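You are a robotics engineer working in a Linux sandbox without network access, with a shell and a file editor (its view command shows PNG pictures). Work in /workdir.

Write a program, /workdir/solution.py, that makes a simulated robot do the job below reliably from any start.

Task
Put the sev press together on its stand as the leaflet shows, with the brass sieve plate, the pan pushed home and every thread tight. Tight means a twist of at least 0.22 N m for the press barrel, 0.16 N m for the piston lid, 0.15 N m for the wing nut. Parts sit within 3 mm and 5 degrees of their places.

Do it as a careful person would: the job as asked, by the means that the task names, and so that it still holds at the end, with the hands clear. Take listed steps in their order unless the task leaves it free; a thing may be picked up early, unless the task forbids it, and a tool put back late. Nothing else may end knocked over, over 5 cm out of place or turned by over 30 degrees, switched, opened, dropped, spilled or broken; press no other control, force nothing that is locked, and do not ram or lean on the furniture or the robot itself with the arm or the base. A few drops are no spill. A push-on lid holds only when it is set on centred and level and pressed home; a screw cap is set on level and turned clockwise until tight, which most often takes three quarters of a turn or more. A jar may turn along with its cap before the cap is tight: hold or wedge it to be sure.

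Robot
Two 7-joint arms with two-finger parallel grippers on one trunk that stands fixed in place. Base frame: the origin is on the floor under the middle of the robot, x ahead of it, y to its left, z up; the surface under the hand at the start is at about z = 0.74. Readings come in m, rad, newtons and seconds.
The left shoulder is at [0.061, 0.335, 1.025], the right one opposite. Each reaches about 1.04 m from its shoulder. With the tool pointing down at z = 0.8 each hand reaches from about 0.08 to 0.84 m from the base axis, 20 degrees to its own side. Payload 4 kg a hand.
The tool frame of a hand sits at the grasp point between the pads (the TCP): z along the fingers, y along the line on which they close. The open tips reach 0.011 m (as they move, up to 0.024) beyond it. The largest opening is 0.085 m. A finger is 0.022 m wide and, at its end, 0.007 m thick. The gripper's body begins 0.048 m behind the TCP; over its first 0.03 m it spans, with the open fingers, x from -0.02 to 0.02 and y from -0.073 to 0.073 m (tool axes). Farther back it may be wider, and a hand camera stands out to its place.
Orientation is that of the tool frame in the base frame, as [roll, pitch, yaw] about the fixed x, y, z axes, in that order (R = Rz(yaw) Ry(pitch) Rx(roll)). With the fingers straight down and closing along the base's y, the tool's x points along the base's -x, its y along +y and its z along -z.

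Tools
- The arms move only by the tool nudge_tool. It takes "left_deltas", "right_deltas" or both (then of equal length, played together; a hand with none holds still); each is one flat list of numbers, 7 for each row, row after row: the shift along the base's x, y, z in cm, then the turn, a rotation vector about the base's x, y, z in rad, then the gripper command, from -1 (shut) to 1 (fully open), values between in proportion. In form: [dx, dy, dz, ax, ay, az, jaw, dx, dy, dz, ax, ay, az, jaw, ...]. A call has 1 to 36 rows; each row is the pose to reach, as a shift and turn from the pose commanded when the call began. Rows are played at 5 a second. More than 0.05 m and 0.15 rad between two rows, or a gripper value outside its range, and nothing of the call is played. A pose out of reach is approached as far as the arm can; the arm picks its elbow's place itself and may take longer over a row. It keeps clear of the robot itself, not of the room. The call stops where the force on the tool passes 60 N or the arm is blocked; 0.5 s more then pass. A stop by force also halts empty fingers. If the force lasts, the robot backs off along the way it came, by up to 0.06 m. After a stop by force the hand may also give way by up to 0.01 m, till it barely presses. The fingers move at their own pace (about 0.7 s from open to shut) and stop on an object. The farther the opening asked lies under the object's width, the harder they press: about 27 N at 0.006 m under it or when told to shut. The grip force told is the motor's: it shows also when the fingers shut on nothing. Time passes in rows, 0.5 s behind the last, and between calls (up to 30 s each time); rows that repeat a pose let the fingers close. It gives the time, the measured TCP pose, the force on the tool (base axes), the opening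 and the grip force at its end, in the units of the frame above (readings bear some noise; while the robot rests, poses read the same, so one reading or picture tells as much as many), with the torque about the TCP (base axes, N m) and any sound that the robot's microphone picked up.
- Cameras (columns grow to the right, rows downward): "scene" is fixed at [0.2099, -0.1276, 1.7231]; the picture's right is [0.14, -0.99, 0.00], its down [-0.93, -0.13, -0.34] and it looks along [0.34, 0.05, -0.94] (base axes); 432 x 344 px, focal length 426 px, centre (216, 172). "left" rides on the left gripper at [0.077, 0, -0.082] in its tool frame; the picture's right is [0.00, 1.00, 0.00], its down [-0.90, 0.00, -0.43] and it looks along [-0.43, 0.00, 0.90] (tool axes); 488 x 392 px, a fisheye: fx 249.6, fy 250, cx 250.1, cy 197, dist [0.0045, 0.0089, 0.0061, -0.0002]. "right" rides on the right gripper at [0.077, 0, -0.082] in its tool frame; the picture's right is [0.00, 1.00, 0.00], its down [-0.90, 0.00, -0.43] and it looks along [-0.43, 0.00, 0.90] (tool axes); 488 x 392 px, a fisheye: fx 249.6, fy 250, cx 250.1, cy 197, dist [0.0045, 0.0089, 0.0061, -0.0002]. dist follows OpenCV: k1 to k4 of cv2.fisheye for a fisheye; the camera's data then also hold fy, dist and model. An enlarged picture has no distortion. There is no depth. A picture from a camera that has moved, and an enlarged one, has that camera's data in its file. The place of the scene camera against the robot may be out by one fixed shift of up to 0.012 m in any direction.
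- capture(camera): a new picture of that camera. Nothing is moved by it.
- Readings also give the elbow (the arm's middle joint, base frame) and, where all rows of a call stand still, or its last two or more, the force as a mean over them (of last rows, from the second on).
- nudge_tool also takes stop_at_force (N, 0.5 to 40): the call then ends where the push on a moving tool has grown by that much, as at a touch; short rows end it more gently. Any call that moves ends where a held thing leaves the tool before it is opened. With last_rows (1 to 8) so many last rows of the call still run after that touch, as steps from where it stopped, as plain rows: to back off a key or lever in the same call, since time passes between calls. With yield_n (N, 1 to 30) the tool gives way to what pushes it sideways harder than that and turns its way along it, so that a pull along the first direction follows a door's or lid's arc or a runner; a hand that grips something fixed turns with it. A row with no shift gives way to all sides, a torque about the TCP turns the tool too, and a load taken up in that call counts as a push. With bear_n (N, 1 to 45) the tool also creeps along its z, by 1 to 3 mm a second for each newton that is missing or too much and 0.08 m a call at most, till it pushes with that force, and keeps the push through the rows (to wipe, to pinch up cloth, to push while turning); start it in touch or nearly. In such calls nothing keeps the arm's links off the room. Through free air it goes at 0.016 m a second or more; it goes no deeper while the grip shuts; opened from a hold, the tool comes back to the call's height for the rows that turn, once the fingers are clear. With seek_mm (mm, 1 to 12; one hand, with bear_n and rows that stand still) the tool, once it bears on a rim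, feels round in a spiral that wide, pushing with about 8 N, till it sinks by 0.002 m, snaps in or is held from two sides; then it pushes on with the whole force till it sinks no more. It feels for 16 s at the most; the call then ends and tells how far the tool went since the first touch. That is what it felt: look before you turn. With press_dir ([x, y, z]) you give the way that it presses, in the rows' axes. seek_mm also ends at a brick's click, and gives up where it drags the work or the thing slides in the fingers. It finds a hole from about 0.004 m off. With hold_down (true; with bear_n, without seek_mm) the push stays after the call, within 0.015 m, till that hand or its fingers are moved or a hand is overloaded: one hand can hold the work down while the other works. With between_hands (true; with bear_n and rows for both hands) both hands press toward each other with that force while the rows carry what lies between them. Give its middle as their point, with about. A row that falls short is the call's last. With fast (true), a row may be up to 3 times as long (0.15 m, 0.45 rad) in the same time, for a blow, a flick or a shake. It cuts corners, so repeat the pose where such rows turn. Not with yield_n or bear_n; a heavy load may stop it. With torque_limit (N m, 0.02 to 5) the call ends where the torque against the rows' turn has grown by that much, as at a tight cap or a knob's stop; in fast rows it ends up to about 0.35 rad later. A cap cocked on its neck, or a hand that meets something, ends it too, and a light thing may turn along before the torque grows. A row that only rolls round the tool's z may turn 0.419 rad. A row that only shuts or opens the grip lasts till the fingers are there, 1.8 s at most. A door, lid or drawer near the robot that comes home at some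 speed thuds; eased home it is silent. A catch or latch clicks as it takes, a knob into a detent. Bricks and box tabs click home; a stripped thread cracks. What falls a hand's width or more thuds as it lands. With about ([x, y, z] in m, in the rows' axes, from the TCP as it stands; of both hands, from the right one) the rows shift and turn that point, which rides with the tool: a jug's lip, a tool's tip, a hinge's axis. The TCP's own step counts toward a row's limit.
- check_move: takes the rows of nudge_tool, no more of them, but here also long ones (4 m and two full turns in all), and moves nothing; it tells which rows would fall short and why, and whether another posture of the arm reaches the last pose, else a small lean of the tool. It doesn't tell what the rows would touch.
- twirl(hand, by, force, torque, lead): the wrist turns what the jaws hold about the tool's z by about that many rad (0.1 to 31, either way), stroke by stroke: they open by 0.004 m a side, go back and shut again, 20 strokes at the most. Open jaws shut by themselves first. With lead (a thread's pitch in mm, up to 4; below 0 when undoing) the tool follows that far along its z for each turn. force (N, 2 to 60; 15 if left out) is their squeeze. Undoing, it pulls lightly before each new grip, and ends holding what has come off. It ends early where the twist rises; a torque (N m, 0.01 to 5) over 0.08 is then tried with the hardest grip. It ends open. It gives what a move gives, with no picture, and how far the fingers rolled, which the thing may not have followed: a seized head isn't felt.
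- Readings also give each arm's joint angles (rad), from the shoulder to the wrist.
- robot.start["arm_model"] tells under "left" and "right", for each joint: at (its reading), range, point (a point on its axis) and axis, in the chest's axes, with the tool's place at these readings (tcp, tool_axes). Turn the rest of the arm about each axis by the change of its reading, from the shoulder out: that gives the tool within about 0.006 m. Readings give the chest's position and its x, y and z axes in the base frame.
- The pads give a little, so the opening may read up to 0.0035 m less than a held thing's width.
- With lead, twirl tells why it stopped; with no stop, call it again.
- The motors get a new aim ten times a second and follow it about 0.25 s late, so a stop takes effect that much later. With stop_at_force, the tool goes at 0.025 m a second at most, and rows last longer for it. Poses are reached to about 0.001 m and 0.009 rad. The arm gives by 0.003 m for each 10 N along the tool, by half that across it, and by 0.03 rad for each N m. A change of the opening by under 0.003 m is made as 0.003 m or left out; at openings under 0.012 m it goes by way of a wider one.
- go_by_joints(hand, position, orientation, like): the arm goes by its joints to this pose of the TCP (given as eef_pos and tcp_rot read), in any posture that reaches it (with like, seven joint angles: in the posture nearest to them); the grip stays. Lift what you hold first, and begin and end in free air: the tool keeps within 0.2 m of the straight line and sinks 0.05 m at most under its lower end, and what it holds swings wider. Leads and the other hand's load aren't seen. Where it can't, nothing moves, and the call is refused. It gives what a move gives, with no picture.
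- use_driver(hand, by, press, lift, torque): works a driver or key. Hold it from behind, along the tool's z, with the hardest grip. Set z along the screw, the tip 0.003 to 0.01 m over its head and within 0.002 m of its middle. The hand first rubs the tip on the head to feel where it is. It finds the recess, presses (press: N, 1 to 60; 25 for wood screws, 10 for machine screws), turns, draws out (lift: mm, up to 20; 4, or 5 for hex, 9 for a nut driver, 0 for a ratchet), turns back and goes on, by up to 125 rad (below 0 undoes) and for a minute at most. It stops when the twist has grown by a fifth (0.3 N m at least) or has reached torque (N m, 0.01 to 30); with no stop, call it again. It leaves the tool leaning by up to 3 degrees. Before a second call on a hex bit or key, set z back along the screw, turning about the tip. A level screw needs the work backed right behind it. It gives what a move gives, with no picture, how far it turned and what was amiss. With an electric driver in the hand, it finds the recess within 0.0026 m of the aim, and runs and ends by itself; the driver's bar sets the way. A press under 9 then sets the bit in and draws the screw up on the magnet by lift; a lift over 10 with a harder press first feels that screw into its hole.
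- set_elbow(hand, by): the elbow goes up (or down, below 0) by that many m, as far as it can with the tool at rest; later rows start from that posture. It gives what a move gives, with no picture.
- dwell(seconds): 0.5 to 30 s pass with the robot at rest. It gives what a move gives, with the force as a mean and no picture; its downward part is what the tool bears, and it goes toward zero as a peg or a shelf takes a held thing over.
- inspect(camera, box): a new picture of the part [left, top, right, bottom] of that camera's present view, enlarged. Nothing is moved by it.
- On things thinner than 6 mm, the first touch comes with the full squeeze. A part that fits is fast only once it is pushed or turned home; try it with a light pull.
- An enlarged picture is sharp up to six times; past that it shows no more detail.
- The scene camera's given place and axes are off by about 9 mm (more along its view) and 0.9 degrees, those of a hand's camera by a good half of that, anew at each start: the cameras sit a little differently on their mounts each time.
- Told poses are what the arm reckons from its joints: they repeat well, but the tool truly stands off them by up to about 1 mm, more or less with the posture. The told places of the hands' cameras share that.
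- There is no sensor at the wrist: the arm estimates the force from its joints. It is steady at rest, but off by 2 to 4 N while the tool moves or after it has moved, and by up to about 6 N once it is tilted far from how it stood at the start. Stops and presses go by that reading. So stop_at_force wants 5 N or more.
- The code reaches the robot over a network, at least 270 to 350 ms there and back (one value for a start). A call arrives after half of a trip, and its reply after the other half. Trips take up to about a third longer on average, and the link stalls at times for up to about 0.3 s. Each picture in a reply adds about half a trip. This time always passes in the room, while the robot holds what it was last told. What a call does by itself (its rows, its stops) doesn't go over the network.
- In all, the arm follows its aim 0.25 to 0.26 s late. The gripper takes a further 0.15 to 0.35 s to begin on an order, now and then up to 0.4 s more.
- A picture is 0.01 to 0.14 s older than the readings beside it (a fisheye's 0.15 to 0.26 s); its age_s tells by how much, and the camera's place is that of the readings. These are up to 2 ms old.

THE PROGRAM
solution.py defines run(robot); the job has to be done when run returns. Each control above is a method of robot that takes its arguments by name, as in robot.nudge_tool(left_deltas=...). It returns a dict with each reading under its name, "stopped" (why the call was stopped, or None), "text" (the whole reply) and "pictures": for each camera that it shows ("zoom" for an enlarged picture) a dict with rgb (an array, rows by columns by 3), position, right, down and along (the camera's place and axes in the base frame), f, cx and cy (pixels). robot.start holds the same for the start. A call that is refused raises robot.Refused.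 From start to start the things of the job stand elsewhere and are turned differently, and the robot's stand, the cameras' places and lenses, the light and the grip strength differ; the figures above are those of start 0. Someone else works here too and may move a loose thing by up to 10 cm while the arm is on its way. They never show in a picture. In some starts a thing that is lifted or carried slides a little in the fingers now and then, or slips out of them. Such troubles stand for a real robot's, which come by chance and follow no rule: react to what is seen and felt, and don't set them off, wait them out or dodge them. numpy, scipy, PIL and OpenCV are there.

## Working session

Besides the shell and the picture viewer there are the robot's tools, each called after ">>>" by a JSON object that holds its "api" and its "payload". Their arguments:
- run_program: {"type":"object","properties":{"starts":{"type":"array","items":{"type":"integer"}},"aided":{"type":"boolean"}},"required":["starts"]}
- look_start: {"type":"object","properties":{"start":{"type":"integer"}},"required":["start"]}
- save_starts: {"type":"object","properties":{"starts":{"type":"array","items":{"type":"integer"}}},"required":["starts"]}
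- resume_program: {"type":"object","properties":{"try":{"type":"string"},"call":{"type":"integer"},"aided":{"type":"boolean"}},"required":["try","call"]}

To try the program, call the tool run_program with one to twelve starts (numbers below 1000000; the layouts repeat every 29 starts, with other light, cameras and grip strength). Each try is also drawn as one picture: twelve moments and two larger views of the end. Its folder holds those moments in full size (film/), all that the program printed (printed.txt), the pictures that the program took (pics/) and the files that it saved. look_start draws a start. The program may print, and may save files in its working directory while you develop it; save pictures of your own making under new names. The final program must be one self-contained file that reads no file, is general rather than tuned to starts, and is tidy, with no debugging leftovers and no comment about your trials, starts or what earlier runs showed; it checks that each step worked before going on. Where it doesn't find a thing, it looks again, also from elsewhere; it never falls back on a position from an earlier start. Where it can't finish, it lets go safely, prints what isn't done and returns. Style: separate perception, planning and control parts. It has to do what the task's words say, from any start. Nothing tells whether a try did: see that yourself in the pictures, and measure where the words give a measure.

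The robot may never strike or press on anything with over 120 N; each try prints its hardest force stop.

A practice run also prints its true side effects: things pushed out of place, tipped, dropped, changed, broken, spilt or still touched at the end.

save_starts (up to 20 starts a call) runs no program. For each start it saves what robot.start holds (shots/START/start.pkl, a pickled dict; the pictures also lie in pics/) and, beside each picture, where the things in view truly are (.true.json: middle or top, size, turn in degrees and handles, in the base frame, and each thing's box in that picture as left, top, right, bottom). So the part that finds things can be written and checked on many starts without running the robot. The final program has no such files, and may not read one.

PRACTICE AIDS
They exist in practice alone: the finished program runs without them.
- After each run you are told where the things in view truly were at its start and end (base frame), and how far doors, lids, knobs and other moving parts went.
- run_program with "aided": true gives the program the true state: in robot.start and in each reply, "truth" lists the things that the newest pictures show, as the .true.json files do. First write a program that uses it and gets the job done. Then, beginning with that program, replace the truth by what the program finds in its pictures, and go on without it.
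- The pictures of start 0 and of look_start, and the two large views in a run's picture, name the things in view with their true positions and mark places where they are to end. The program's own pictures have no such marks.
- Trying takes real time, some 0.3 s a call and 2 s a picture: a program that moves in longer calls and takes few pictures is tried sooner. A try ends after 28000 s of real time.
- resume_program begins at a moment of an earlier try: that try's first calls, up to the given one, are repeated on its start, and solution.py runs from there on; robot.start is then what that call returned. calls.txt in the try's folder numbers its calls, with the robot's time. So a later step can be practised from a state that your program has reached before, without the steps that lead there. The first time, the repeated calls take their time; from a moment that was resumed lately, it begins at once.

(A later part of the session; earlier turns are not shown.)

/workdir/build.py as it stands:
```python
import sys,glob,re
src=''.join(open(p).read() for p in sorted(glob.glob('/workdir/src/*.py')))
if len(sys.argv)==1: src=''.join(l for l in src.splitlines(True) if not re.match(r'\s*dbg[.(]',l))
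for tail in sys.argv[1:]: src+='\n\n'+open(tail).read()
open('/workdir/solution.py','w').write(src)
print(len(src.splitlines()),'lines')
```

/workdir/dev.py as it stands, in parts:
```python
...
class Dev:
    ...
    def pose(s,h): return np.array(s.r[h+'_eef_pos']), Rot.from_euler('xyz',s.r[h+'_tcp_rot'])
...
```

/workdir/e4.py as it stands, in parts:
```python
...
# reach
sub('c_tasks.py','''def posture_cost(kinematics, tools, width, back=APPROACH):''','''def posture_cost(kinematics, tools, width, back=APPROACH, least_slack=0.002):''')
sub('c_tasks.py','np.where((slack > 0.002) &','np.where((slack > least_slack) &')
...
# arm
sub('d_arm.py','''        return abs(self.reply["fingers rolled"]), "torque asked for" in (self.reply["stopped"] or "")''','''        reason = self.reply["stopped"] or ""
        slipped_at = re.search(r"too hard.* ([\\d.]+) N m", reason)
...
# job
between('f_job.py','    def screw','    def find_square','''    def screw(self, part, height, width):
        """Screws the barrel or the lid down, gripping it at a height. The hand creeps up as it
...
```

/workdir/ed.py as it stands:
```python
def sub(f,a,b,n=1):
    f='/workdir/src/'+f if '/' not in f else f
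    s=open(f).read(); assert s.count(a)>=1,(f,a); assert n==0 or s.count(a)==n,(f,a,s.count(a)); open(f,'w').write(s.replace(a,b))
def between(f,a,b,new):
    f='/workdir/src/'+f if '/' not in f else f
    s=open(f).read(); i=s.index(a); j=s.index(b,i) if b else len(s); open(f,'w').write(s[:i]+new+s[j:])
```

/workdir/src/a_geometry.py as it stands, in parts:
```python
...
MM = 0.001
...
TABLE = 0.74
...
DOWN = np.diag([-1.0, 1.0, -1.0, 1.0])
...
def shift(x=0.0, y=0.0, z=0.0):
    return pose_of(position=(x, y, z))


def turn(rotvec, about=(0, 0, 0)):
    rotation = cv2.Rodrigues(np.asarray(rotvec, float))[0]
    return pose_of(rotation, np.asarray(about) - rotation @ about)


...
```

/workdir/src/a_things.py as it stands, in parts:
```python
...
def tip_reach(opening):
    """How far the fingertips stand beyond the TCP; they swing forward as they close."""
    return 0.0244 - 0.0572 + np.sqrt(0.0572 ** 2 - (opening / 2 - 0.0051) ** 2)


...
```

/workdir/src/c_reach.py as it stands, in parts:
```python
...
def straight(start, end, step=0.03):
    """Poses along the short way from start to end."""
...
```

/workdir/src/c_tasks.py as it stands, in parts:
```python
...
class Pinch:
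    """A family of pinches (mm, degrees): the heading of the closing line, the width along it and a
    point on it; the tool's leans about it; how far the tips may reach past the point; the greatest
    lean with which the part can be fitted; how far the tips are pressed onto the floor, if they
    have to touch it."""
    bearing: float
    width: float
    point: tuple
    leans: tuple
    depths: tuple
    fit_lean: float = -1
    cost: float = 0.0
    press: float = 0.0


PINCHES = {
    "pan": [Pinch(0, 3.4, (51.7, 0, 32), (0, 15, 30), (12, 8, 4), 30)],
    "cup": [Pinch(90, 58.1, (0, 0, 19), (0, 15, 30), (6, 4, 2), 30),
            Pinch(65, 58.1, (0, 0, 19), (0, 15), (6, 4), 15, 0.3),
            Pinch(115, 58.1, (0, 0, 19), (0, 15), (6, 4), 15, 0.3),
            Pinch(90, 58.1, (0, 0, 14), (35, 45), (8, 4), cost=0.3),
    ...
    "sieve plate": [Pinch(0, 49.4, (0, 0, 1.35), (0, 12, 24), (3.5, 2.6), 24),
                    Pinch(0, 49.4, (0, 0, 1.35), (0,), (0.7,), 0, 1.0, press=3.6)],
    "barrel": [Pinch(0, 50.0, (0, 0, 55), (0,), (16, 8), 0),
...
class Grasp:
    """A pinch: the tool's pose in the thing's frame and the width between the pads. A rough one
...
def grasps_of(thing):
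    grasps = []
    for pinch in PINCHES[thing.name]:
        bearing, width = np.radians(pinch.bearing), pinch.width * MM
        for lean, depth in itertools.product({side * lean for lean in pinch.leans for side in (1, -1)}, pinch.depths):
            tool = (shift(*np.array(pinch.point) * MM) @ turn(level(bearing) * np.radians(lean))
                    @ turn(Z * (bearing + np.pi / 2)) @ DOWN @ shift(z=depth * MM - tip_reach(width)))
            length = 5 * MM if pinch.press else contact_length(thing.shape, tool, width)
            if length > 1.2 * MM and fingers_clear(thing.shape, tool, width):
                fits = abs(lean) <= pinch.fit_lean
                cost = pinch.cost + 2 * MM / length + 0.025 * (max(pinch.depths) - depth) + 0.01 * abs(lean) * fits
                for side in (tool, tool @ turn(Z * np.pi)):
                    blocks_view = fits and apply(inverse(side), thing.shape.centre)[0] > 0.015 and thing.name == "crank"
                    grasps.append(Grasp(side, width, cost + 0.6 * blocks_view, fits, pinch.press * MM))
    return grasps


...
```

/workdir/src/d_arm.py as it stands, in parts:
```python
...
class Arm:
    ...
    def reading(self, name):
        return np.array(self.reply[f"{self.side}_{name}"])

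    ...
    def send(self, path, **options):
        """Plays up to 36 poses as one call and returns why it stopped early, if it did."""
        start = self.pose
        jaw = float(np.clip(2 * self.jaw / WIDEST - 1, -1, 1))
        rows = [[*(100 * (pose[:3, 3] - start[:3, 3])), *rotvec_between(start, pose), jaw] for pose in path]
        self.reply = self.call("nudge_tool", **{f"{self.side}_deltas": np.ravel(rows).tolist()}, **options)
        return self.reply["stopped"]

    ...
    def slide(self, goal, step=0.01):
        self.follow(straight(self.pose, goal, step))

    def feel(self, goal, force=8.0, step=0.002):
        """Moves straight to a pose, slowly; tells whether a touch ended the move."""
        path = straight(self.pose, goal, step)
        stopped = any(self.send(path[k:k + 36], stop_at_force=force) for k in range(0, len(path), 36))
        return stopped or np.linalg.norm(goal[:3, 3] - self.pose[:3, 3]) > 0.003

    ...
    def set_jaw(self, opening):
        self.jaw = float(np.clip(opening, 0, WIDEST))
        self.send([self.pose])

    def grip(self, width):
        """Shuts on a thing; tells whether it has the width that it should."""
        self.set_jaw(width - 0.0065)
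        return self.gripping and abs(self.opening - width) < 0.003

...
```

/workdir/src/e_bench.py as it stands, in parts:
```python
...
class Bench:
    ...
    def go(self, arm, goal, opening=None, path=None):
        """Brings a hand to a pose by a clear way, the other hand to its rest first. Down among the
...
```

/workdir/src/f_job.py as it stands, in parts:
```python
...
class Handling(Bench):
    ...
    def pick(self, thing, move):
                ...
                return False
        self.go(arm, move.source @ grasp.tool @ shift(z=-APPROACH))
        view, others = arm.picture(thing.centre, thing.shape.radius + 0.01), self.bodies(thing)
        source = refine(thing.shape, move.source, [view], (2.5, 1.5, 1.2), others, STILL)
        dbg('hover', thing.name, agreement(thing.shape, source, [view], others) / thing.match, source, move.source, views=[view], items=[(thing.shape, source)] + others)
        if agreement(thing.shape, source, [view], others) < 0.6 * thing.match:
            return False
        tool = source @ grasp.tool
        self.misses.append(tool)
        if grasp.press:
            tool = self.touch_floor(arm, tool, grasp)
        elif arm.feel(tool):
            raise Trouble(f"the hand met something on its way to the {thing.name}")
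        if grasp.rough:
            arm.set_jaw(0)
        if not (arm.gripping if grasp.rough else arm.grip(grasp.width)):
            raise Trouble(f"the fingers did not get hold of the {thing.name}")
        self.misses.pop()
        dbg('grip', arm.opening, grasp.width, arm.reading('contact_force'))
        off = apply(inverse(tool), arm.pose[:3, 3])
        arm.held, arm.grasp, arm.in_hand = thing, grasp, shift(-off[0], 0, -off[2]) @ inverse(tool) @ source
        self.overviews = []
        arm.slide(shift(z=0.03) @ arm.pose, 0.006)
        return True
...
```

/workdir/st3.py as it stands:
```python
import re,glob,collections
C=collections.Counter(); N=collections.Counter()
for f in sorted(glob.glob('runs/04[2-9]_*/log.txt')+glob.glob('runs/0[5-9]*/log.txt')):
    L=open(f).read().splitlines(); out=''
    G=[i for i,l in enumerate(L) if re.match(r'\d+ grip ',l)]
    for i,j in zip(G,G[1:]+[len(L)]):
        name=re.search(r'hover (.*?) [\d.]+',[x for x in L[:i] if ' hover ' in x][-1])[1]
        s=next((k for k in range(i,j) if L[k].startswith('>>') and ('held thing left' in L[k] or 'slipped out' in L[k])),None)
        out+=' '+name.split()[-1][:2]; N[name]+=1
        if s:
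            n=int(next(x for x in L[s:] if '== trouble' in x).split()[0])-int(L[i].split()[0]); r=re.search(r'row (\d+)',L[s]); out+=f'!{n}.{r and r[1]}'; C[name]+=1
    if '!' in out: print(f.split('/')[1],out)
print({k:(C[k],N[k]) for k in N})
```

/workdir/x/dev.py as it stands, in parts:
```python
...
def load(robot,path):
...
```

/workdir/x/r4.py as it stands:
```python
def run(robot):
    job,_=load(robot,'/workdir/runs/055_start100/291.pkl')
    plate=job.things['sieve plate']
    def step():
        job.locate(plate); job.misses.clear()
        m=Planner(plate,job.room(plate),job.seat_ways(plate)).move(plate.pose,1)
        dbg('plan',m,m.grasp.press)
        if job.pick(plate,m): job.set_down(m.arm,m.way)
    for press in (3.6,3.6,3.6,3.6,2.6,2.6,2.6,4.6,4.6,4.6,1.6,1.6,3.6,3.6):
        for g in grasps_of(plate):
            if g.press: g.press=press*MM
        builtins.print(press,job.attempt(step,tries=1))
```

```bash
cd /workdir && cat > x/r5.py <<'EOF'
def trials(robot,plan,sides=(0,1)):
    job,_=load(robot,'/workdir/runs/055_start100/291.pkl'); P=builtins.print
    for a in job.arms: a.jaw=a.opening
    job.active=min(job.arms,key=lambda a:np.linalg.norm(a.pose[:3,3]-a.rest[:3,3])*-1)
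    plate=job.things['sieve plate']; rng=np.random.default_rng(1); W=.0494
    def truth(arm):
        r=robot.capture(camera=arm.side)
        return [t for t in r['truth'] if 'brass' in t['name']][0]
    for side in sides:
        arm=job.arms[side]; plate.pose=shift(.458,0,TABLE)
        R=turn(Z*np.pi)@DOWN
        job.go(arm,shift(.458,0,.81)@R,.06); c=np.array(truth(arm)['centre'])
        for name,pre,press,steps in plan:
            t=shift(*(c[:2]+rng.normal(0,.0003,2)),TABLE+tip_reach(W+pre*MM))@turn(Z*rng.uniform(-.6,.6))@R
            arm.jaw=W+pre*MM; arm.send(straight(arm.pose,shift(z=.005)@t)+0 if False else list(straight(arm.pose,shift(z=.005)@t))+[shift(z=.005)@t]*3)
            arm.feel(shift(z=-.006)@t,5.,.0007); z0=arm.pose[2,3]-t[2,3]
            arm.send([arm.pose@shift(z=press*MM-(tip_reach(W)-tip_reach(arm.opening)))]*2)
            o=[]
            for s in steps: arm.set_jaw(W+s*MM); o.append(round(arm.opening*1e3,1))
            dz=arm.pose[2,3]-TABLE-tip_reach(W); ok=abs(arm.opening-W)<.002; res=''
            if ok:
                arm.send(list(straight(arm.pose,shift(z=.02)@arm.pose,.006)))
                arm.set_jaw(W-.0065); q=truth(arm); ok=q['centre'][2]>.75
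                res=f"tilt {q['tilt']} depth {(q['centre'][2]-arm.pose[2,3]+tip_reach(W))*1e3:.1f} o {arm.opening*1e3:.1f}"
                arm.send(list(straight(arm.pose,shift(z=.003)@t,.006)))
            arm.jaw=.058; arm.send([arm.pose]); arm.send([shift(z=.008)@t])
            if ok: c=np.array(q['centre'])
            else: c=np.array(truth(arm)['centre'])
            P(arm.side[0],name,'OK ' if ok else 'no ',f'z0 {z0*1e3:.1f} dz {dz*1e3:.1f}',o,res)
        arm.slide(shift(z=.06)@arm.pose)
def run(robot):
    plan=[]
    for press in (0,1,2.5):
        plan+=[(f'A{press}',3,press,(-3,)),(f'B{press}',3,press,(-1,)),(f'C{press}',6,press,(1.5,-1.6))]*2
    trials(robot,plan)
EOF
python build.py x/dev.py x/r5.py
```

```text
2642 lines
```

>>> {"api": "resume_program", "payload": {"try": "060_start100", "call": 541, "aided": true}}

```text
start 100: the program ran to its end; ended at 2206 s after 401 calls; force stops 0; side effects: none; picture: runs/061_start100/film.png
truly, at the start (base frame, m): press stand middle [0.625, 0.042, 0.777], turned -113.0 degrees; catch pan middle [0.679, 0.331, 0.771], turned -151.0 degrees; lugged cup middle [0.555, 0.331, 0.762], turned -34.0 degrees; brass sieve plate middle [0.605, 0.215, 0.759], turned -87.0 degrees; crank middle [0.572, -0.298, 0.759], turned -3.0 degrees; press barrel middle [0.651, -0.13, 0.787], turned -90.0 degrees; piston lid middle [0.674, -0.218, 0.779], turned -177.0 degrees; wing nut middle [0.473, -0.139, 0.747], turned 151.0 degrees; barrel board middle [0.606, -0.18, 0.748], turned -90.0 degrees; cup and plate board middle [0.612, 0.276, 0.749], turned -87.0 degrees; steel slot plate middle [0.68, 0.219, 0.759], turned -87.0 degrees
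truly, at the end (base frame, m): press stand middle [0.611, 0.04, 0.777], turned -112.0 degrees; catch pan middle [0.627, 0.034, 0.769], turned -113.0 degrees; lugged cup middle [0.637, 0.03, 0.808], turned -112.0 degrees; brass sieve plate middle [0.44, -0.039, 0.741], turned -98.0 degrees; crank middle [0.572, -0.298, 0.759], turned -3.0 degrees; press barrel middle [0.651, -0.13, 0.787], turned -90.0 degrees; piston lid middle [0.674, -0.218, 0.779], turned -177.0 degrees; wing nut middle [0.473, -0.139, 0.747], turned 151.0 degrees; barrel board middle [0.606, -0.18, 0.748], turned -90.0 degrees; steel slot plate middle [0.68, 0.219, 0.759], turned -87.0 degrees; cup and plate board middle [0.612, 0.276, 0.749], turned -87.0 degrees; press leaflet middle [0.871, -0.048, 0.873], turned -82.0 degrees
l A0 no  z0 -0.4 dz 0.5 [48.5] tilt 0 depth -13.1 o 42.8
l B0 no  z0 -0.5 dz -0.1 [48.8] tilt 0 depth -18.8 o 42.8
l C0 no  z0 -0.2 dz -0.1 [50.8, 49.1] tilt 0 depth -18.3 o 43.2
l A0 no  z0 -0.2 dz -0.1 [49.1] tilt 0 depth -19.4 o 42.8
l B0 no  z0 -0.4 dz -0.4 [49.1] tilt 0 depth -18.8 o 34.3
l C0 OK  z0 -0.3 dz -0.1 [51.2, 48.8] tilt 0 depth 1.3 o 48.8
l A1 no  z0 -0.4 dz -0.4 [49.1] tilt 0 depth -17.3 o 38.8
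l B1 no  z0 -0.5 dz -0.4 [49.1] tilt 0 depth -17.3 o 42.8
l C1 no  z0 -0.1 dz 0.1 [51.2, 49.1] tilt 0 depth -2.9 o 43.2
l A1 OK  z0 -0.5 dz -0.2 [48.8] tilt 0 depth 1.6 o 48.8
l B1 no  z0 -0.3 dz -0.2 [49.1] tilt 0 depth -17.5 o 42.8
l C1 no  z0 -0.2 dz -2.0 [51.2, 58.0] 
l A2.5 no  z0 -0.6 dz -0.1 [48.8] tilt 0 depth -16.3 o 42.0
l B2.5 no  z0 -0.6 dz -0.6 [50.3] tilt 0 depth 2.1 o 49.1
l C2.5 OK  z0 -0.1 dz -0.1 [49.1, 49.1] tilt 0 depth 1.3 o 49.1
l A2.5 OK  z0 -0.4 dz -0.0 [48.8] tilt 0 depth 1.9 o 48.8
l B2.5 OK  z0 -0.5 dz -0.3 [49.1] tilt 0 depth 2.1 o 49.1
l C2.5 no  z0 -0.3 dz -0.3 [49.1, 49.1] tilt 3 depth -14.0 o 49.1
r A0 no  z0 0.1 dz 1.9 [47.9] tilt 0 depth -18.7 o 42.8
r B0 no  z0 -0.1 dz 0.3 [48.8] tilt 0 depth -19.3 o 42.8
r C0 no  z0 0.1 dz 0.4 [51.2, 49.1] tilt 0 depth -18.5 o 43.2
r A0 OK  z0 0.1 dz -0.0 [49.1] tilt 0 depth 1.5 o 49.1
r B0 no  z0 0.1 dz 0.1 [49.1] tilt 0 depth -18.4 o 43.2
r C0 OK  z0 0.4 dz 0.1 [51.2, 48.8] tilt 0 depth 1.4 o 48.8
r A1 no  z0 0.0 dz 0.3 [49.1] tilt 0 depth -17.8 o 42.8
r B1 no  z0 0.0 dz 0.2 [49.1] tilt 0 depth -18.2 o 42.8
r C1 no  z0 0.2 dz 0.2 [51.2, 49.1] tilt 0 depth -18.1 o 43.2
r A1 OK  z0 0.0 dz 0.1 [48.8] tilt 1 depth 1.4 o 48.8
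r B1 no  z0 -0.2 dz -0.0 [49.1] tilt 0 depth -18.2 o 42.8
r C1 OK  z0 0.2 dz 0.3 [51.2, 49.1] tilt 0 depth 1.4 o 49.1
r A2.5 no  z0 0.0 dz 0.2 [49.1] tilt 0 depth -9.8 o 43.5
r B2.5 OK  z0 -0.1 dz -0.0 [49.1] tilt 0 depth 1.9 o 49.1
r C2.5 OK  z0 -0.0 dz -0.0 [49.1, 49.1] tilt 0 depth 1.1 o 49.1
r A2.5 no  z0 0.0 dz 3.9 [47.3] 
r B2.5 OK  z0 -0.2 dz 0.2 [48.8] tilt 0 depth 0.8 o 48.8
r C2.5 no  z0 0.2 dz -0.0 [51.7, 49.6] tilt 0 depth 1.4 o 48.8
```

```bash
cd /workdir && python - <<'EOF'
s=open('x/r5.py').read()
s=s.replace('''                arm.set_jaw(W-.0065); q=truth(arm); ok=q['centre'][2]>.75
                res=f"tilt''','''                o.append(round(arm.opening*1e3,1)); o.append(float(arm.reading('grasp_force'))); st=arm.reply['stopped']
                if not st: st=arm.send(list(straight(arm.pose,shift(z=.05)@arm.pose))+list(straight(shift(z=.05)@arm.pose,shift(z=.003)@arm.pose)))
                q=truth(arm); ok=q['centre'][2]>.75
                res=f"{(st or '')[11:17]} tilt''')
s=s[:s.index('def run(')]+'''def run(robot):
    plan=[]
    for press in (0,1,2):
        plan+=[(f'A{press}',3,press,(-3,)),(f'B{press}',3,press,(-1.2,)),(f'C{press}',3,press,(-2,))]*2
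    trials(robot,plan)
'''
open('x/r5.py','w').write(s)
EOF
python build.py x/dev.py x/r5.py
```

```text
2644 lines
```

>>> {"api": "resume_program", "payload": {"try": "060_start100", "call": 541, "aided": true}}

```text
start 100: the program ran to its end; ended at 2221 s after 371 calls; force stops 0; side effects: none; picture: runs/062_start100/film.png
truly, at the start (base frame, m): press stand middle [0.625, 0.042, 0.777], turned -113.0 degrees; catch pan middle [0.679, 0.331, 0.771], turned -151.0 degrees; lugged cup middle [0.555, 0.331, 0.762], turned -34.0 degrees; brass sieve plate middle [0.605, 0.215, 0.759], turned -87.0 degrees; crank middle [0.572, -0.298, 0.759], turned -3.0 degrees; press barrel middle [0.651, -0.13, 0.787], turned -90.0 degrees; piston lid middle [0.674, -0.218, 0.779], turned -177.0 degrees; wing nut middle [0.473, -0.139, 0.747], turned 151.0 degrees; barrel board middle [0.606, -0.18, 0.748], turned -90.0 degrees; cup and plate board middle [0.612, 0.276, 0.749], turned -87.0 degrees; steel slot plate middle [0.68, 0.219, 0.759], turned -87.0 degrees
truly, at the end (base frame, m): press stand middle [0.611, 0.04, 0.777], turned -112.0 degrees; catch pan middle [0.627, 0.034, 0.769], turned -113.0 degrees; lugged cup middle [0.637, 0.03, 0.808], turned -112.0 degrees; brass sieve plate middle [0.46, -0.014, 0.741], turned -103.0 degrees; crank middle [0.572, -0.298, 0.759], turned -3.0 degrees; press barrel middle [0.651, -0.13, 0.787], turned -90.0 degrees; piston lid middle [0.674, -0.218, 0.779], turned -177.0 degrees; wing nut middle [0.473, -0.139, 0.747], turned 151.0 degrees; barrel board middle [0.606, -0.18, 0.748], turned -90.0 degrees; steel slot plate middle [0.68, 0.219, 0.759], turned -87.0 degrees; cup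 and plate board middle [0.612, 0.276, 0.749], turned -87.0 degrees; press leaflet middle [0.871, -0.048, 0.873], turned -82.0 degrees
l A0 OK  z0 -0.4 dz -0.1 [48.8, 48.8, 3.4]  tilt 2 depth 0.8 o 48.8
l B0 no  z0 -0.4 dz -0.3 [48.8, 48.5, 0.0]  tilt 0 depth -21.7 o 48.5
l C0 no  z0 -0.7 dz 0.3 [48.8, 47.6, 0.0] row 3  tilt 0 depth -12.2 o 47.6
l A0 no  z0 -0.3 dz 1.2 [47.9, 46.7, 0.1] row 3  tilt 0 depth -11.3 o 46.7
l B0 no  z0 -0.4 dz 0.2 [49.1, 48.8, 0.1]  tilt 0 depth -21.5 o 48.8
l C0 OK  z0 -0.5 dz 0.1 [48.8, 48.8, 2.0]  tilt 0 depth 1.0 o 48.8
l A1 OK  z0 -0.5 dz -0.5 [49.1, 49.1, 4.2]  tilt 0 depth 1.8 o 49.1
l B1 no  z0 -0.4 dz -0.3 [49.1, 48.8, 0.0]  tilt 0 depth -20.5 o 48.8
l C1 OK  z0 -0.4 dz -0.2 [49.1, 49.1, 2.4]  tilt 0 depth 2.1 o 49.1
l A1 OK  z0 -0.5 dz -0.2 [48.8, 48.8, 3.0]  tilt 0 depth 1.7 o 48.8
l B1 OK  z0 -0.2 dz -0.2 [49.1, 49.1, 0.4]  tilt 0 depth 1.8 o 49.1
l C1 OK  z0 -0.2 dz -0.2 [48.8, 48.8, 3.9]  tilt 0 depth 2.2 o 48.8
l A2 OK  z0 -0.3 dz -0.3 [49.1, 49.1, 4.0]  tilt 0 depth 0.9 o 49.1
l B2 no  z0 -0.4 dz -0.2 [49.1, 55.3, 1.9] row 3  tilt 0 depth -10.0 o 55.3
l C2 OK  z0 -0.3 dz -0.0 [49.1, 49.1, 20.2]  tilt 0 depth 1.5 o 49.1
l A2 OK  z0 -0.4 dz -0.3 [49.1, 49.1, 20.3]  tilt 0 depth 1.2 o 49.1
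l B2 no  z0 -0.4 dz -1.9 [58.0] 
l C2 no  z0 -0.5 dz -0.2 [49.1, 38.1, 0.1] row 4  tilt 0 depth -16.7 o 38.1
r A0 no  z0 -0.1 dz 0.1 [49.1, 49.1, 4.0] row 4  tilt 0 depth -23.4 o 44.0
r B0 OK  z0 -0.2 dz 0.2 [48.8, 48.8, 0.7]  tilt 0 depth 1.7 o 48.8
r C0 no  z0 -0.2 dz 1.3 [48.8, 47.6, 0.0]  tilt 0 depth -21.5 o 47.6
r A0 no  z0 -0.1 dz 1.4 [48.5, 46.7, 0.0] row 3  tilt 0 depth -12.4 o 46.7
r B0 no  z0 -0.2 dz 0.5 [49.1, 48.8, 0.0]  tilt 0 depth -23.0 o 48.8
r C0 OK  z0 -0.2 dz 0.3 [48.8, 48.8, 1.3]  tilt 0 depth 1.0 o 48.8
r A1 OK  z0 -0.2 dz -0.0 [49.1, 49.1, 4.6]  tilt 0 depth 1.9 o 49.1
r B1 no  z0 -0.1 dz 2.9 [48.8, 48.5, 0.1]  tilt 0 depth -22.7 o 48.5
r C1 OK  z0 0.2 dz 0.2 [49.1, 49.1, 3.0]  tilt 0 depth 0.6 o 49.1
r A1 OK  z0 -0.2 dz -0.0 [49.1, 49.1, 3.3]  tilt 0 depth 1.2 o 49.1
r B1 OK  z0 0.0 dz -0.0 [49.1, 49.1, 1.0]  tilt 0 depth 1.1 o 49.1
r C1 OK  z0 0.0 dz -0.0 [49.1, 49.1, 3.2]  tilt 0 depth 1.1 o 49.1
r A2 OK  z0 -0.1 dz 0.4 [48.8, 48.8, 20.4]  tilt 0 depth 1.6 o 48.8
r B2 no  z0 -0.2 dz -1.6 [57.6] 
r C2 OK  z0 0.1 dz 0.3 [49.1, 49.1, 20.7]  tilt 0 depth 1.1 o 49.1
r A2 OK  z0 -0.1 dz 0.1 [48.8, 48.8, 3.3]  tilt 0 depth 1.0 o 48.8
r B2 no  z0 -0.1 dz 2.3 [46.4] 
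r C2 OK  z0 -0.1 dz -0.1 [48.8, 48.8, 2.9]  tilt 0 depth 2.3 o 48.8
```

```bash
cd /workdir && python - <<'EOF'
from ed import *
sub('c_tasks.py','''lean with which the part can be fitted; how far the tips are pressed onto the floor, if they
    have to touch it."""''','''lean with which the part can be fitted; how far the tips are pressed onto the floor, if they
    have to touch it. A gentle pinch is for an edge so thin that a full squeeze would ride over it."""''')
sub('c_tasks.py','''    press: float = 0.0


PINCHES''','''    press: float = 0.0
    gentle: bool = False


PINCHES''')
sub('c_tasks.py','press=3.6)','press=1.4, gentle=True)')
sub('c_tasks.py','''    press: float = 0.0
    rough''','''    press: float = 0.0
    gentle: bool = False
    rough''')
sub('c_tasks.py','''grasps.append(Grasp(side, width, cost + 0.6 * blocks_view, fits, pinch.press * MM))''','''grasps.append(Grasp(side, width, cost + 0.6 * blocks_view, fits, pinch.press * MM, pinch.gentle))''')
sub('f_job.py','arm.grip(grasp.width))','arm.grip(grasp.width, grasp.gentle))')
sub('d_arm.py','''    def grip(self, width):
        """Shuts on a thing; tells whether it has the width that it should."""
        self.set_jaw(width - 0.0065)''','''    def grip(self, width, gentle=False):
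        """Shuts on a thing; tells whether it has the width that it should."""
        for opening in (width + 0.0032, width - 0.003) if gentle else (width - 0.0065,):
            self.set_jaw(opening)''')
s=open('x/r4.py').read()
s=s.replace('(3.6,3.6,3.6,3.6,2.6,2.6,2.6,4.6,4.6,4.6,1.6,1.6,3.6,3.6)','[1.4]*14')
open('x/r4.py','w').write(s)
EOF
python build.py x/dev.py x/r4.py; python st3.py 2>&1 | tail -20
```

```text
2622 lines
042_start10  pa pa!35.14 pa pa pa pa!2.10
042_start2  pa!2.1 pa cu pl ba ba li li!1.6 li li li!2.5 li li li cr cr cr cr nu nu
042_start6  pa cu pl ba ba li cr nu nu nu!2.18 nu nu nu
042_start7  ba pa cu pl ba ba li li li cr cr!2.11 cr cr nu nu nu
043_start10  pa cu pl ba ba li!1.6 li li cr nu nu!2.4 nu nu
043_start13  pa cu pl ba!2.4 ba li li cr!2.11 cr nu!2.14 nu!3.15 nu nu
043_start15  pa cu pl ba ba li li cr nu!1.6 nu nu nu
044_start20  pa cu pl!1.5 pl ba ba ba li li cr cr!2.3 cr cr cr nu nu nu
044_start22  pa cu pl ba ba!2.4 ba li li li!2.15 li!1.6 li cr cr!2.6 cr cr cr!2.10 cr cr!2.11 cr cr!2.17 cr!2.4
044_start24  pa!2.7 pa cu!2.5 cu!2.12 cu pl ba ba li li cr nu!2.13 nu
047_start22  pa!2.5 pa cu pl ba ba li li li cr nu nu
047_start34  pa cu pl!2.6
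047_start56  pa cu pl ba ba li li cr nu nu nu nu nu!6.6 nu nu nu!5.4 nu!2.16 nu nu nu!2.5 nu nu nu
047_start57  pa cu pl ba ba li li!2.4 li cr nu nu nu
051_start34  cu cu!2.14 cu cu!2.4 cu!2.4 cu!1.6 cu!1.6
052_start50  ba pa cu pl ba ba li li!2.4 li!1.6 li cr!2.13 cr cr!2.12 cr cr!2.18 cr!1.6 cr!2.20 cr!6.2 cr!3.15 cr nu nu nu
052_start63  pa cu pl ba ba li li li cr nu!2.9 nu nu
055_start100  pl!7.None
060_start100  pl pl!1.3 pl pl pl
{'pan': (5, 49), 'cup': (7, 47), 'sieve plate': (4, 46), 'barrel': (2, 96), 'lid': (8, 99), 'crank': (15, 70), 'wing nut': (11, 107)}
```

>>> {"api": "resume_program", "payload": {"try": "055_start100", "call": 291, "aided": true}}

```text
start 100: the program ran to its end; ended at 1653 s after 287 calls; force stops 0; side effects: none; picture: runs/063_start100/film.png
truly, at the start (base frame, m): press stand middle [0.625, 0.042, 0.777], turned -113.0 degrees; catch pan middle [0.679, 0.331, 0.771], turned -151.0 degrees; lugged cup middle [0.555, 0.331, 0.762], turned -34.0 degrees; brass sieve plate middle [0.605, 0.215, 0.759], turned -87.0 degrees; crank middle [0.572, -0.298, 0.759], turned -3.0 degrees; press barrel middle [0.651, -0.13, 0.787], turned -90.0 degrees; piston lid middle [0.674, -0.218, 0.779], turned -177.0 degrees; wing nut middle [0.473, -0.139, 0.747], turned 151.0 degrees; barrel board middle [0.606, -0.18, 0.748], turned -90.0 degrees; cup and plate board middle [0.612, 0.276, 0.749], turned -87.0 degrees; steel slot plate middle [0.68, 0.219, 0.759], turned -87.0 degrees
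truly, at the end (base frame, m): press stand middle [0.611, 0.04, 0.777], turned -112.0 degrees; catch pan middle [0.627, 0.034, 0.769], turned -113.0 degrees; lugged cup middle [0.637, 0.03, 0.808], turned -112.0 degrees; brass sieve plate middle [0.459, 0.001, 0.741], turned -138.0 degrees; crank middle [0.572, -0.298, 0.759], turned -3.0 degrees; press barrel middle [0.651, -0.13, 0.787], turned -90.0 degrees; piston lid middle [0.674, -0.218, 0.779], turned -177.0 degrees; wing nut middle [0.473, -0.139, 0.747], turned 151.0 degrees; barrel board middle [0.606, -0.18, 0.748], turned -90.0 degrees; steel slot plate middle [0.68, 0.219, 0.759], turned -87.0 degrees; cup and plate board middle [0.612, 0.276, 0.749], turned -87.0 degrees; press leaflet middle [0.871, -0.048, 0.873], turned -82.0 degrees
Trouble: the left arm was stopped: stopped in row 3 (left hand): the held thing left the tool; the commanded pose is now the measured one.
1.4 False
1.4 True
1.4 True
Trouble: the fingers did not get hold of the sieve plate.
1.4 False
Trouble: the fingers did not get hold of the sieve plate.
1.4 False
Trouble: the left arm was stopped: stopped in row 3 (left hand): the held thing left the tool; the commanded pose is now the measured one.
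1.4 False
Trouble: the fingers did not get hold of the sieve plate.
1.4 False
1.4 True
Trouble: the fingers did not get hold of the sieve plate.
1.4 False
Trouble: the fingers did not get hold of the sieve plate.
1.4 False
1.4 True
1.4 True
1.4 True
Trouble: the left arm was stopped: stopped in row 6 (left hand): the held thing left the tool; the commanded pose is now the measured one.
1.4 False
```

```bash
cd /workdir && cat runs/063_start100/log.txt | grep -v "neighbour\|== trouble\|examine\|in hand" | cut -c1-110
```

```text
296 plan left c3.1 lean 0>0 w49 o71 1.4mm
303 hover sieve plate 1.32 at[552  56 748] tilt0 yaw58 err[-1  0 -1] T0,-104 d[-0.1  0.1 -0.1] 0.0deg
307 floor [-0.2 -0.1  1.5]
309 grip 48.8mm 49.4mm [ 0.3 -0.7  4.5]
>> Trouble: the left arm was stopped: stopped in row 3 (left hand): the held thing left the tool; the commande
315 plan left c3.1 lean 0>0 w49 o71 1.4mm
321 hover sieve plate 1.30 at[550  54 748] tilt0 yaw67 err[-1  1 -1] T0,-105 d[-0.2  0.7 -0.1] 0.0deg
325 floor [-0.4  0.   1.3]
327 grip 48.8mm 49.4mm [0.2 0.1 3.7]
332 set down [ 0.6  0.4 -0.1]
339 plan right c3.0 lean 0>0 w49 o71 1.4mm
347 hover sieve plate 1.21 at[459   0 741] tilt0 yaw134 err[-1  0  0] T0,-111 d[-0.5  0.1  0.1] 0.0deg
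351 floor [-0.7 -0.   2.2]
353 grip 49.1mm 49.4mm [-1.2 -1.1  3.6]
357 set down [-0.2  0.4  0.4]
364 plan right c3.0 lean 0>0 w49 o71 1.4mm
371 hover sieve plate 1.22 at[458   0 741] tilt0 yaw130 err[0 0 0] T0,-125 d[-0.1 -0.6  0. ] 0.0deg
375 floor [-0.5 -0.2  1.7]
377 MOVED brass sieve plate [ 5. -5.  0.] yaw -125.00 -128.00 tilt 0 0
>> Trouble: the fingers did not get hold of the sieve plate.
382 plan left c3.0 lean 0>0 w49 o71 1.4mm
388 hover sieve plate 1.16 at[463  -5 741] tilt0 yaw47 err[0 0 0] T0,-128 d[ 0.2 -0.8 -0.3] 0.1deg
392 floor [0.2 0.3 2.6]
>> Trouble: the fingers did not get hold of the sieve plate.
400 plan left c3.0 lean 0>0 w49 o71 1.4mm
407 hover sieve plate 1.17 at[459  -9 741] tilt0 yaw52 err[0 0 0] T0,-129 d[-0.2 -0.  -0.3] 0.0deg
411 floor [ 0.2 -0.1  2.1]
413 grip 49.1mm 49.4mm [-0.2  0.7  3.6]
>> Trouble: the left arm was stopped: stopped in row 3 (left hand): the held thing left the tool; the commande
419 plan left c3.0 lean 0>0 w49 o71 1.4mm
425 hover sieve plate 1.17 at[455 -14 741] tilt0 yaw47 err[ 0 -1  0] T0,-129 d[-0.4 -0.4 -0.3] 0.1deg
429 floor [0.2 0.2 1.8]
>> Trouble: the fingers did not get hold of the sieve plate.
437 plan left c3.0 lean 0>0 w49 o71 1.4mm
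443 hover sieve plate 1.17 at[454 -16 741] tilt0 yaw54 err[0 0 0] T0,-129 d[ 0.3 -0.1 -0.3] 0.0deg
447 floor [ 0.2 -0.   1.8]
449 grip 49.1mm 49.4mm [0.7 0.5 2.3]
453 set down [-0.1 -0.4  0. ]
459 plan left c3.0 lean 0>0 w49 o71 1.4mm
465 hover sieve plate 1.21 at[459  -1 741] tilt0 yaw51 err[0 0 0] T0,-123 d[ 0.2 -0.1 -0.3] 0.0deg
469 floor [0.2 0.3 1.9]
>> Trouble: the fingers did not get hold of the sieve plate.
476 plan right c3.0 lean 0>0 w49 o71 1.4mm
483 hover sieve plate 1.22 at[456  -3 741] tilt0 yaw133 err[0 1 0] T0,-123 d[-0.5  0.1  0. ] 0.0deg
487 floor [-0.1 -0.   2. ]
>> Trouble: the fingers did not get hold of the sieve plate.
494 plan right c3.0 lean 0>0 w49 o71 1.4mm
500 hover sieve plate 1.22 at[459  -5 741] tilt0 yaw133 err[0 0 0] T0,-126 d[-0.1 -0.2  0.1] 0.0deg
504 floor [-0.4 -0.   1.6]
506 grip 48.8mm 49.4mm [-0.3 -0.9  3.4]
510 set down [-0.1  0.6  0.2]
516 plan left c3.0 lean 0>0 w49 o71 1.4mm
523 hover sieve plate 1.20 at[458   1 741] tilt0 yaw50 err[0 1 0] T0,-139 d[ 0.2 -1.2 -0.3] 0.1deg
527 floor [0.2 0.4 2.4]
529 grip 48.8mm 49.4mm [ 1.7 -0.1  3.5]
533 set down [-0.8  0.1 -0.8]
539 plan right c3.0 lean 0>0 w49 o71 1.4mm
546 hover sieve plate 1.22 at[458   0 741] tilt0 yaw130 err[0 0 0] T0,-129 d[-0.1  0.3  0.1] 0.0deg
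550 floor [-0.2 -0.7  2.1]
552 grip 49.1mm 49.4mm [ 0.3 -1.6  2.1]
556 set down [0.4 0.9 0.1] stopped in row 26 (right hand): the force on the tool changed by as much as was ask
563 plan left c3.0 lean 0>0 w49 o71 1.4mm
570 hover sieve plate 1.13 at[459   0 741] tilt0 yaw52 err[0 0 0] T0,-139 d[ 0.1 -1.  -0.4] 0.1deg
574 floor [0.5 0.  1.5]
576 grip 49.1mm 49.4mm [ 2.  -1.   2.4]
>> Trouble: the left arm was stopped: stopped in row 6 (left hand): the held thing left the tool; the commande
```

```bash
cd /workdir && python - <<'EOF'
from ed import *
sub('d_arm.py','''        for opening in (width + 0.0032, width - 0.003) if gentle else (width - 0.0065,):
            self.set_jaw(opening)''','''        self.set_jaw(width - (0.003 if gentle else 0.0065))''')
sub('f_job.py','''        self.misses.append(tool)
        if grasp.press:''','''        self.misses.append(tool)
        if grasp.gentle:
            arm.set_jaw(grasp.width + 0.003)
        if grasp.press:''')
EOF
python build.py x/dev.py x/r4.py
```

```text
2623 lines
```

>>> {"api": "resume_program", "payload": {"try": "055_start100", "call": 291, "aided": true}}

```text
start 100: the program ran to its end; ended at 1605 s after 273 calls; force stops 0; side effects: none; picture: runs/064_start100/film.png
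truly, at the start (base frame, m): press stand middle [0.625, 0.042, 0.777], turned -113.0 degrees; catch pan middle [0.679, 0.331, 0.771], turned -151.0 degrees; lugged cup middle [0.555, 0.331, 0.762], turned -34.0 degrees; brass sieve plate middle [0.605, 0.215, 0.759], turned -87.0 degrees; crank middle [0.572, -0.298, 0.759], turned -3.0 degrees; press barrel middle [0.651, -0.13, 0.787], turned -90.0 degrees; piston lid middle [0.674, -0.218, 0.779], turned -177.0 degrees; wing nut middle [0.473, -0.139, 0.747], turned 151.0 degrees; barrel board middle [0.606, -0.18, 0.748], turned -90.0 degrees; cup and plate board middle [0.612, 0.276, 0.749], turned -87.0 degrees; steel slot plate middle [0.68, 0.219, 0.759], turned -87.0 degrees
truly, at the end (base frame, m): press stand middle [0.611, 0.04, 0.777], turned -112.0 degrees; catch pan middle [0.627, 0.034, 0.769], turned -113.0 degrees; lugged cup middle [0.637, 0.03, 0.808], turned -112.0 degrees; brass sieve plate middle [0.453, 0.009, 0.741], turned -103.0 degrees; crank middle [0.572, -0.298, 0.759], turned -3.0 degrees; press barrel middle [0.651, -0.13, 0.787], turned -90.0 degrees; piston lid middle [0.674, -0.218, 0.779], turned -177.0 degrees; wing nut middle [0.473, -0.139, 0.747], turned 151.0 degrees; barrel board middle [0.606, -0.18, 0.748], turned -90.0 degrees; steel slot plate middle [0.68, 0.219, 0.759], turned -87.0 degrees; cup and plate board middle [0.612, 0.276, 0.749], turned -87.0 degrees; press leaflet middle [0.871, -0.048, 0.873], turned -82.0 degrees
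Trouble: the left arm was stopped: stopped in row 3 (left hand): the held thing left the tool; the commanded pose is now the measured one.
1.4 False
Trouble: the left arm was stopped: stopped in row 6 (left hand): the held thing left the tool; the commanded pose is now the measured one.
1.4 False
1.4 True
Trouble: the fingers did not get hold of the sieve plate.
1.4 False
Trouble: the fingers did not get hold of the sieve plate.
1.4 False
1.4 True
Trouble: the fingers did not get hold of the sieve plate.
1.4 False
Trouble: the fingers did not get hold of the sieve plate.
1.4 False
Trouble: the fingers did not get hold of the sieve plate.
1.4 False
Trouble: the left arm was stopped: stopped in row 4 (left hand): the held thing left the tool; the commanded pose is now the measured one.
1.4 False
1.4 True
Trouble: the fingers did not get hold of the sieve plate.
1.4 False
Trouble: the fingers did not get hold of the sieve plate.
1.4 False
1.4 True
```

```bash
cd /workdir && cat runs/064_start100/log.txt | grep -v "neighbour\|== trouble\|examine\|in hand\|plan" | cut -c1-110
```

```text
303 hover sieve plate 1.33 at[552  56 748] tilt0 yaw-116 err[-1  0 -1] T0,-104 d[-0.2 -0.2 -0.1] 0.0deg
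308 floor [0.1 0.4 0.2]
309 grip 48.5mm 49.4mm [ 0.  -1.7  4.4]
>> Trouble: the left arm was stopped: stopped in row 3 (left hand): the held thing left the tool; the commande
321 hover sieve plate 1.30 at[550  52 748] tilt0 yaw-111 err[-1  0 -1] T0,-106 d[-0.4  0.  -0.1] 0.0deg
326 floor [ 0.4 -0.2  0.2]
327 grip 49.1mm 49.4mm [-0.4 -1.4  2.5]
>> Trouble: the left arm was stopped: stopped in row 6 (left hand): the held thing left the tool; the commande
341 hover sieve plate 1.17 at[461  -5 741] tilt0 yaw52 err[0 0 0] T0,-100 d[-0.3  0.2 -0.3] 0.0deg
346 floor [-0.1 -0.3  1. ]
347 grip 48.8mm 49.4mm [ 0.4 -1.   3.6]
351 set down [-0.   0.6 -0. ]
364 hover sieve plate 1.16 at[459   0 741] tilt0 yaw50 err[0 0 0] T0,-92 d[-0.  -0.2 -0.2] 0.0deg
369 floor [ 0.3 -0.1  1.5]
>> Trouble: the fingers did not get hold of the sieve plate.
382 hover sieve plate 1.21 at[459   2 741] tilt0 yaw133 err[-1  1  0] T0,-91 d[-0.6  0.3  0.1] 0.0deg
387 floor [0.2 0.3 1.3]
>> Trouble: the fingers did not get hold of the sieve plate.
399 hover sieve plate 1.22 at[459   3 742] tilt0 yaw130 err[-1  1  1] T0,-91 d[-0.2 -0.5  0.2] 0.0deg
404 floor [ 0.4 -0.2  1.5]
405 grip 49.1mm 49.4mm [ 0.4 -1.4  2.8]
409 set down [ 0.6 -0.5  0.3]
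421 hover sieve plate 1.22 at[458  -1 741] tilt0 yaw133 err[-1  0  0] T0,-102 d[-0.4 -0.8  0.1] 0.0deg
426 floor [0.5 0.1 1.4]
>> Trouble: the fingers did not get hold of the sieve plate.
438 hover sieve plate 1.23 at[458   1 741] tilt0 yaw132 err[0 1 0] T0,-101 d[-0.5 -0.3  0.1] 0.0deg
443 floor [ 0.  -0.5  1.3]
>> Trouble: the fingers did not get hold of the sieve plate.
456 hover sieve plate 1.18 at[455   5 741] tilt0 yaw46 err[-1  0  0] T0,-97 d[-0.2 -0.5 -0.3] 0.1deg
461 floor [ 0.5 -0.1  1.2]
>> Trouble: the fingers did not get hold of the sieve plate.
474 hover sieve plate 1.22 at[453   4 741] tilt0 yaw47 err[-1  0  0] T0,-100 d[-0.4  0.2 -0.2] 0.0deg
479 floor [0.2 0.5 1.3]
480 grip 48.8mm 49.4mm [ 1.1 -1.8  3.2]
>> Trouble: the left arm was stopped: stopped in row 4 (left hand): the held thing left the tool; the commande
493 hover sieve plate 1.14 at[452   3 741] tilt0 yaw52 err[-1  0  0] T0,-99 d[ 0.2 -0.3 -0.2] 0.0deg
498 floor [-0.  -0.4  1.3]
499 grip 48.8mm 49.4mm [0.6 1.  4.6]
503 set down [-0.1 -0.  -0.4]
516 hover sieve plate 1.14 at[459  -1 741] tilt0 yaw52 err[0 0 0] T0,-92 d[-0.   0.1 -0.3] 0.0deg
521 floor [ 0.4 -0.1  1.1]
>> Trouble: the fingers did not get hold of the sieve plate.
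534 hover sieve plate 1.18 at[462   0 741] tilt0 yaw48 err[0 0 0] T0,-93 d[ 0.1 -0.2 -0.3] 0.0deg
539 floor [0.4 0.3 1.2]
>> Trouble: the fingers did not get hold of the sieve plate.
552 hover sieve plate 1.22 at[461   1 741] tilt0 yaw130 err[-1  0  0] T0,-92 d[-0.2  0.4  0. ] 0.0deg
557 floor [ 0.2 -0.4  1. ]
558 grip 49.1mm 49.4mm [-0.5 -1.6  6.5]
562 set down [1.8 0.5 2.4] stopped in row 25 (right hand): the force on the tool changed by as much as was ask
```

```bash
cd /workdir && python - <<'EOF'
s=open('x/r5.py').read()
s=s.replace("for name,pre,press,steps in plan:","for name,pre,press,steps,yaw in plan:").replace("rng.uniform(-.6,.6)","yaw")
s=s.replace("            o=[]\n","            o=[]; tl=(arm.pose[2,:2]*1e3).round(0); tq=(arm.reading('ft_torque')@arm.pose[:3,:3]).round(2)[:2]\n")
s=s.replace("f'z0 {z0*1e3:.1f} dz","tl,tq,f'z0 {z0*1e3:.1f} dz")
s=s[:s.index('def run(')]+'''def run(robot):
    trials(robot,[(f'y{y}',3,1.4,(-3,),y) for y in (0,.75,0,-.75,-1.5,-.75,0,.75,1.5,.75,-.75,0,.75,-.75,1.5,0)])
'''
open('x/r5.py','w').write(s)
EOF
python build.py x/dev.py x/r5.py
```

```text
2645 lines
```

>>> {"api": "resume_program", "payload": {"try": "060_start100", "call": 541, "aided": true}}

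```text
start 100: the program ran to its end; ended at 2128 s after 324 calls; force stops 0; side effects: none; picture: runs/065_start100/film.png
truly, at the start (base frame, m): press stand middle [0.625, 0.042, 0.777], turned -113.0 degrees; catch pan middle [0.679, 0.331, 0.771], turned -151.0 degrees; lugged cup middle [0.555, 0.331, 0.762], turned -34.0 degrees; brass sieve plate middle [0.605, 0.215, 0.759], turned -87.0 degrees; crank middle [0.572, -0.298, 0.759], turned -3.0 degrees; press barrel middle [0.651, -0.13, 0.787], turned -90.0 degrees; piston lid middle [0.674, -0.218, 0.779], turned -177.0 degrees; wing nut middle [0.473, -0.139, 0.747], turned 151.0 degrees; barrel board middle [0.606, -0.18, 0.748], turned -90.0 degrees; cup and plate board middle [0.612, 0.276, 0.749], turned -87.0 degrees; steel slot plate middle [0.68, 0.219, 0.759], turned -87.0 degrees
truly, at the end (base frame, m): press stand middle [0.611, 0.04, 0.777], turned -112.0 degrees; catch pan middle [0.627, 0.034, 0.769], turned -113.0 degrees; lugged cup middle [0.637, 0.03, 0.808], turned -112.0 degrees; brass sieve plate middle [0.442, 0.044, 0.741], turned -137.0 degrees; crank middle [0.572, -0.298, 0.759], turned -3.0 degrees; press barrel middle [0.651, -0.13, 0.787], turned -90.0 degrees; piston lid middle [0.674, -0.218, 0.779], turned -177.0 degrees; wing nut middle [0.473, -0.139, 0.747], turned 151.0 degrees; barrel board middle [0.606, -0.18, 0.748], turned -90.0 degrees; cup and plate board middle [0.612, 0.276, 0.749], turned -87.0 degrees; steel slot plate middle [0.68, 0.219, 0.759], turned -87.0 degrees; press leaflet middle [0.871, -0.048, 0.873], turned -82.0 degrees
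 1.8 o 48.8
l y-1.5 no  [-0. -2.] [-0.19 -0.25] z0 -0.3 dz 1.7 [46.7] 
l y-0.75 no  [-2.  1.] [-0.09 -0.08] z0 -0.4 dz -0.1 [48.8, 48.8, 19.6] row 4  tilt 0 depth -20.6 o 46.7
l y0 OK  [ 0. -2.] [ 0.26 -0.12] z0 -0.3 dz -0.1 [48.8, 48.8, 19.6]  tilt 0 depth 1.4 o 48.8
l y0.75 OK  [-4. -2.] [0.16 0.05] z0 -0.4 dz -0.0 [49.1, 49.1, 20.3]  tilt 0 depth 1.7 o 49.1
l y1.5 no  [2. 1.] [0.24 0.27] z0 -0.3 dz 2.8 [47.3] 
l y0.75 no  [2. 2.] [0.34 0.08] z0 -0.1 dz -0.1 [49.1, 41.1, 0.0] row 3  tilt 0 depth -7.6 o 41.1
l y-0.75 no  [ 0. -2.] [ 0.02 -0.16] z0 -0.2 dz 2.7 [46.4] 
l y0 OK  [2. 2.] [ 0.39 -0.19] z0 -0.1 dz -0.0 [48.8, 48.8, 20.4]  tilt 0 depth 0.6 o 48.8
l y0.75 no  [-2.  2.] [0.16 0.03] z0 -0.3 dz -0.1 [49.1, 49.1, 20.5] row 4  tilt 0 depth -32.2 o 38.1
l y-0.75 OK  [2. 0.] [ 0.34 -0.24] z0 -0.3 dz -0.2 [48.8, 48.8, 20.4]  tilt 0 depth 1.8 o 48.8
l y1.5 no  [-2.  0.] [0.2  0.18] z0 -0.4 dz -0.1 [49.1, 46.4, 0.1] row 3  tilt 0 depth -11.0 o 46.4
l y0 no  [0. 0.] [ 0.13 -0.15] z0 -0.2 dz 1.8 [47.6, 47.3, 0.0] row 1  tilt 0 depth -1.0 o 47.3
r y0 no  [-2.  1.] [ 0.34 -0.35] z0 -0.2 dz 2.5 [47.6, 47.3, 0.0]  tilt 0 depth -24.6 o 47.3
r y0.75 no  [2. 2.] [0.31 0.05] z0 0.0 dz 0.2 [49.1, 38.1, 0.1] row 1  tilt 0 depth -17.4 o 46.1
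r y0 OK  [2. 2.] [0.17 0.19] z0 0.3 dz 0.2 [49.1, 49.1, 19.9]  tilt 0 depth 0.7 o 49.1
r y-0.75 OK  [0. 1.] [ 0.4  -0.18] z0 -0.2 dz 0.3 [49.1, 49.1, 3.6]  tilt 0 depth 1.7 o 49.1
r y-1.5 no  [-5. -1.] [-0.04 -0.27] z0 -0.2 dz 1.4 [48.5, 46.7, 0.1] row 4  tilt 0 depth -13.1 o 46.7
r y-0.75 OK  [0. 1.] [ 0.28 -0.01] z0 -0.3 dz 0.2 [49.1, 49.1, 20.1]  tilt 0 depth 1.5 o 49.1
r y0 no  [0. 0.] [ 0.29 -0.09] z0 0.1 dz 4.2 [46.1] 
r y0.75 no  [-2. -2.] [-0.03  0.4 ] z0 0.0 dz 2.6 [47.6, 47.3, 0.0]  tilt 0 depth -24.3 o 47.3
r y1.5 no  [0. 1.] [-0.49  0.29] z0 0.0 dz 1.9 [47.9, 46.4, 0.1] row 3  tilt 0 depth -7.6 o 46.4
r y0.75 no  [ 0. -2.] [-0.04  0.01] z0 -0.1 dz 0.2 [49.1, 38.4, 0.0] row 3  tilt 0 depth -10.5 o 38.4
r y-0.75 OK  [-1.  1.] [0.17 0.05] z0 -0.1 dz 0.2 [49.1, 49.1, 20.6]  tilt 0 depth 1.3 o 49.1
r y0 OK  [ 0. -2.] [ 0.3  -0.04] z0 -0.2 dz 0.1 [49.1, 49.1, 19.8]  tilt 0 depth 1.8 o 49.1
r y0.75 no  [-3.  0.] [0.35 0.21] z0 0.3 dz 2.7 [47.3] 
r y-0.75 OK  [ 0. -1.] [ 0.37 -0.09] z0 -0.1 dz 0.2 [49.1, 49.1, 3.9]  tilt 0 depth 1.9 o 49.1
r y1.5 OK  [-2.  2.] [-0.03  0.43] z0 -0.1 dz 0.3 [48.8, 48.8, 20.4]  tilt 0 depth 1.2 o 48.8
r y0 no  [0. 1.] [0.4  0.26] z0 -0.2 dz -0.0 [49.1, 49.1, 19.5] row 4  tilt 0 depth -20.5 o 38.4
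```

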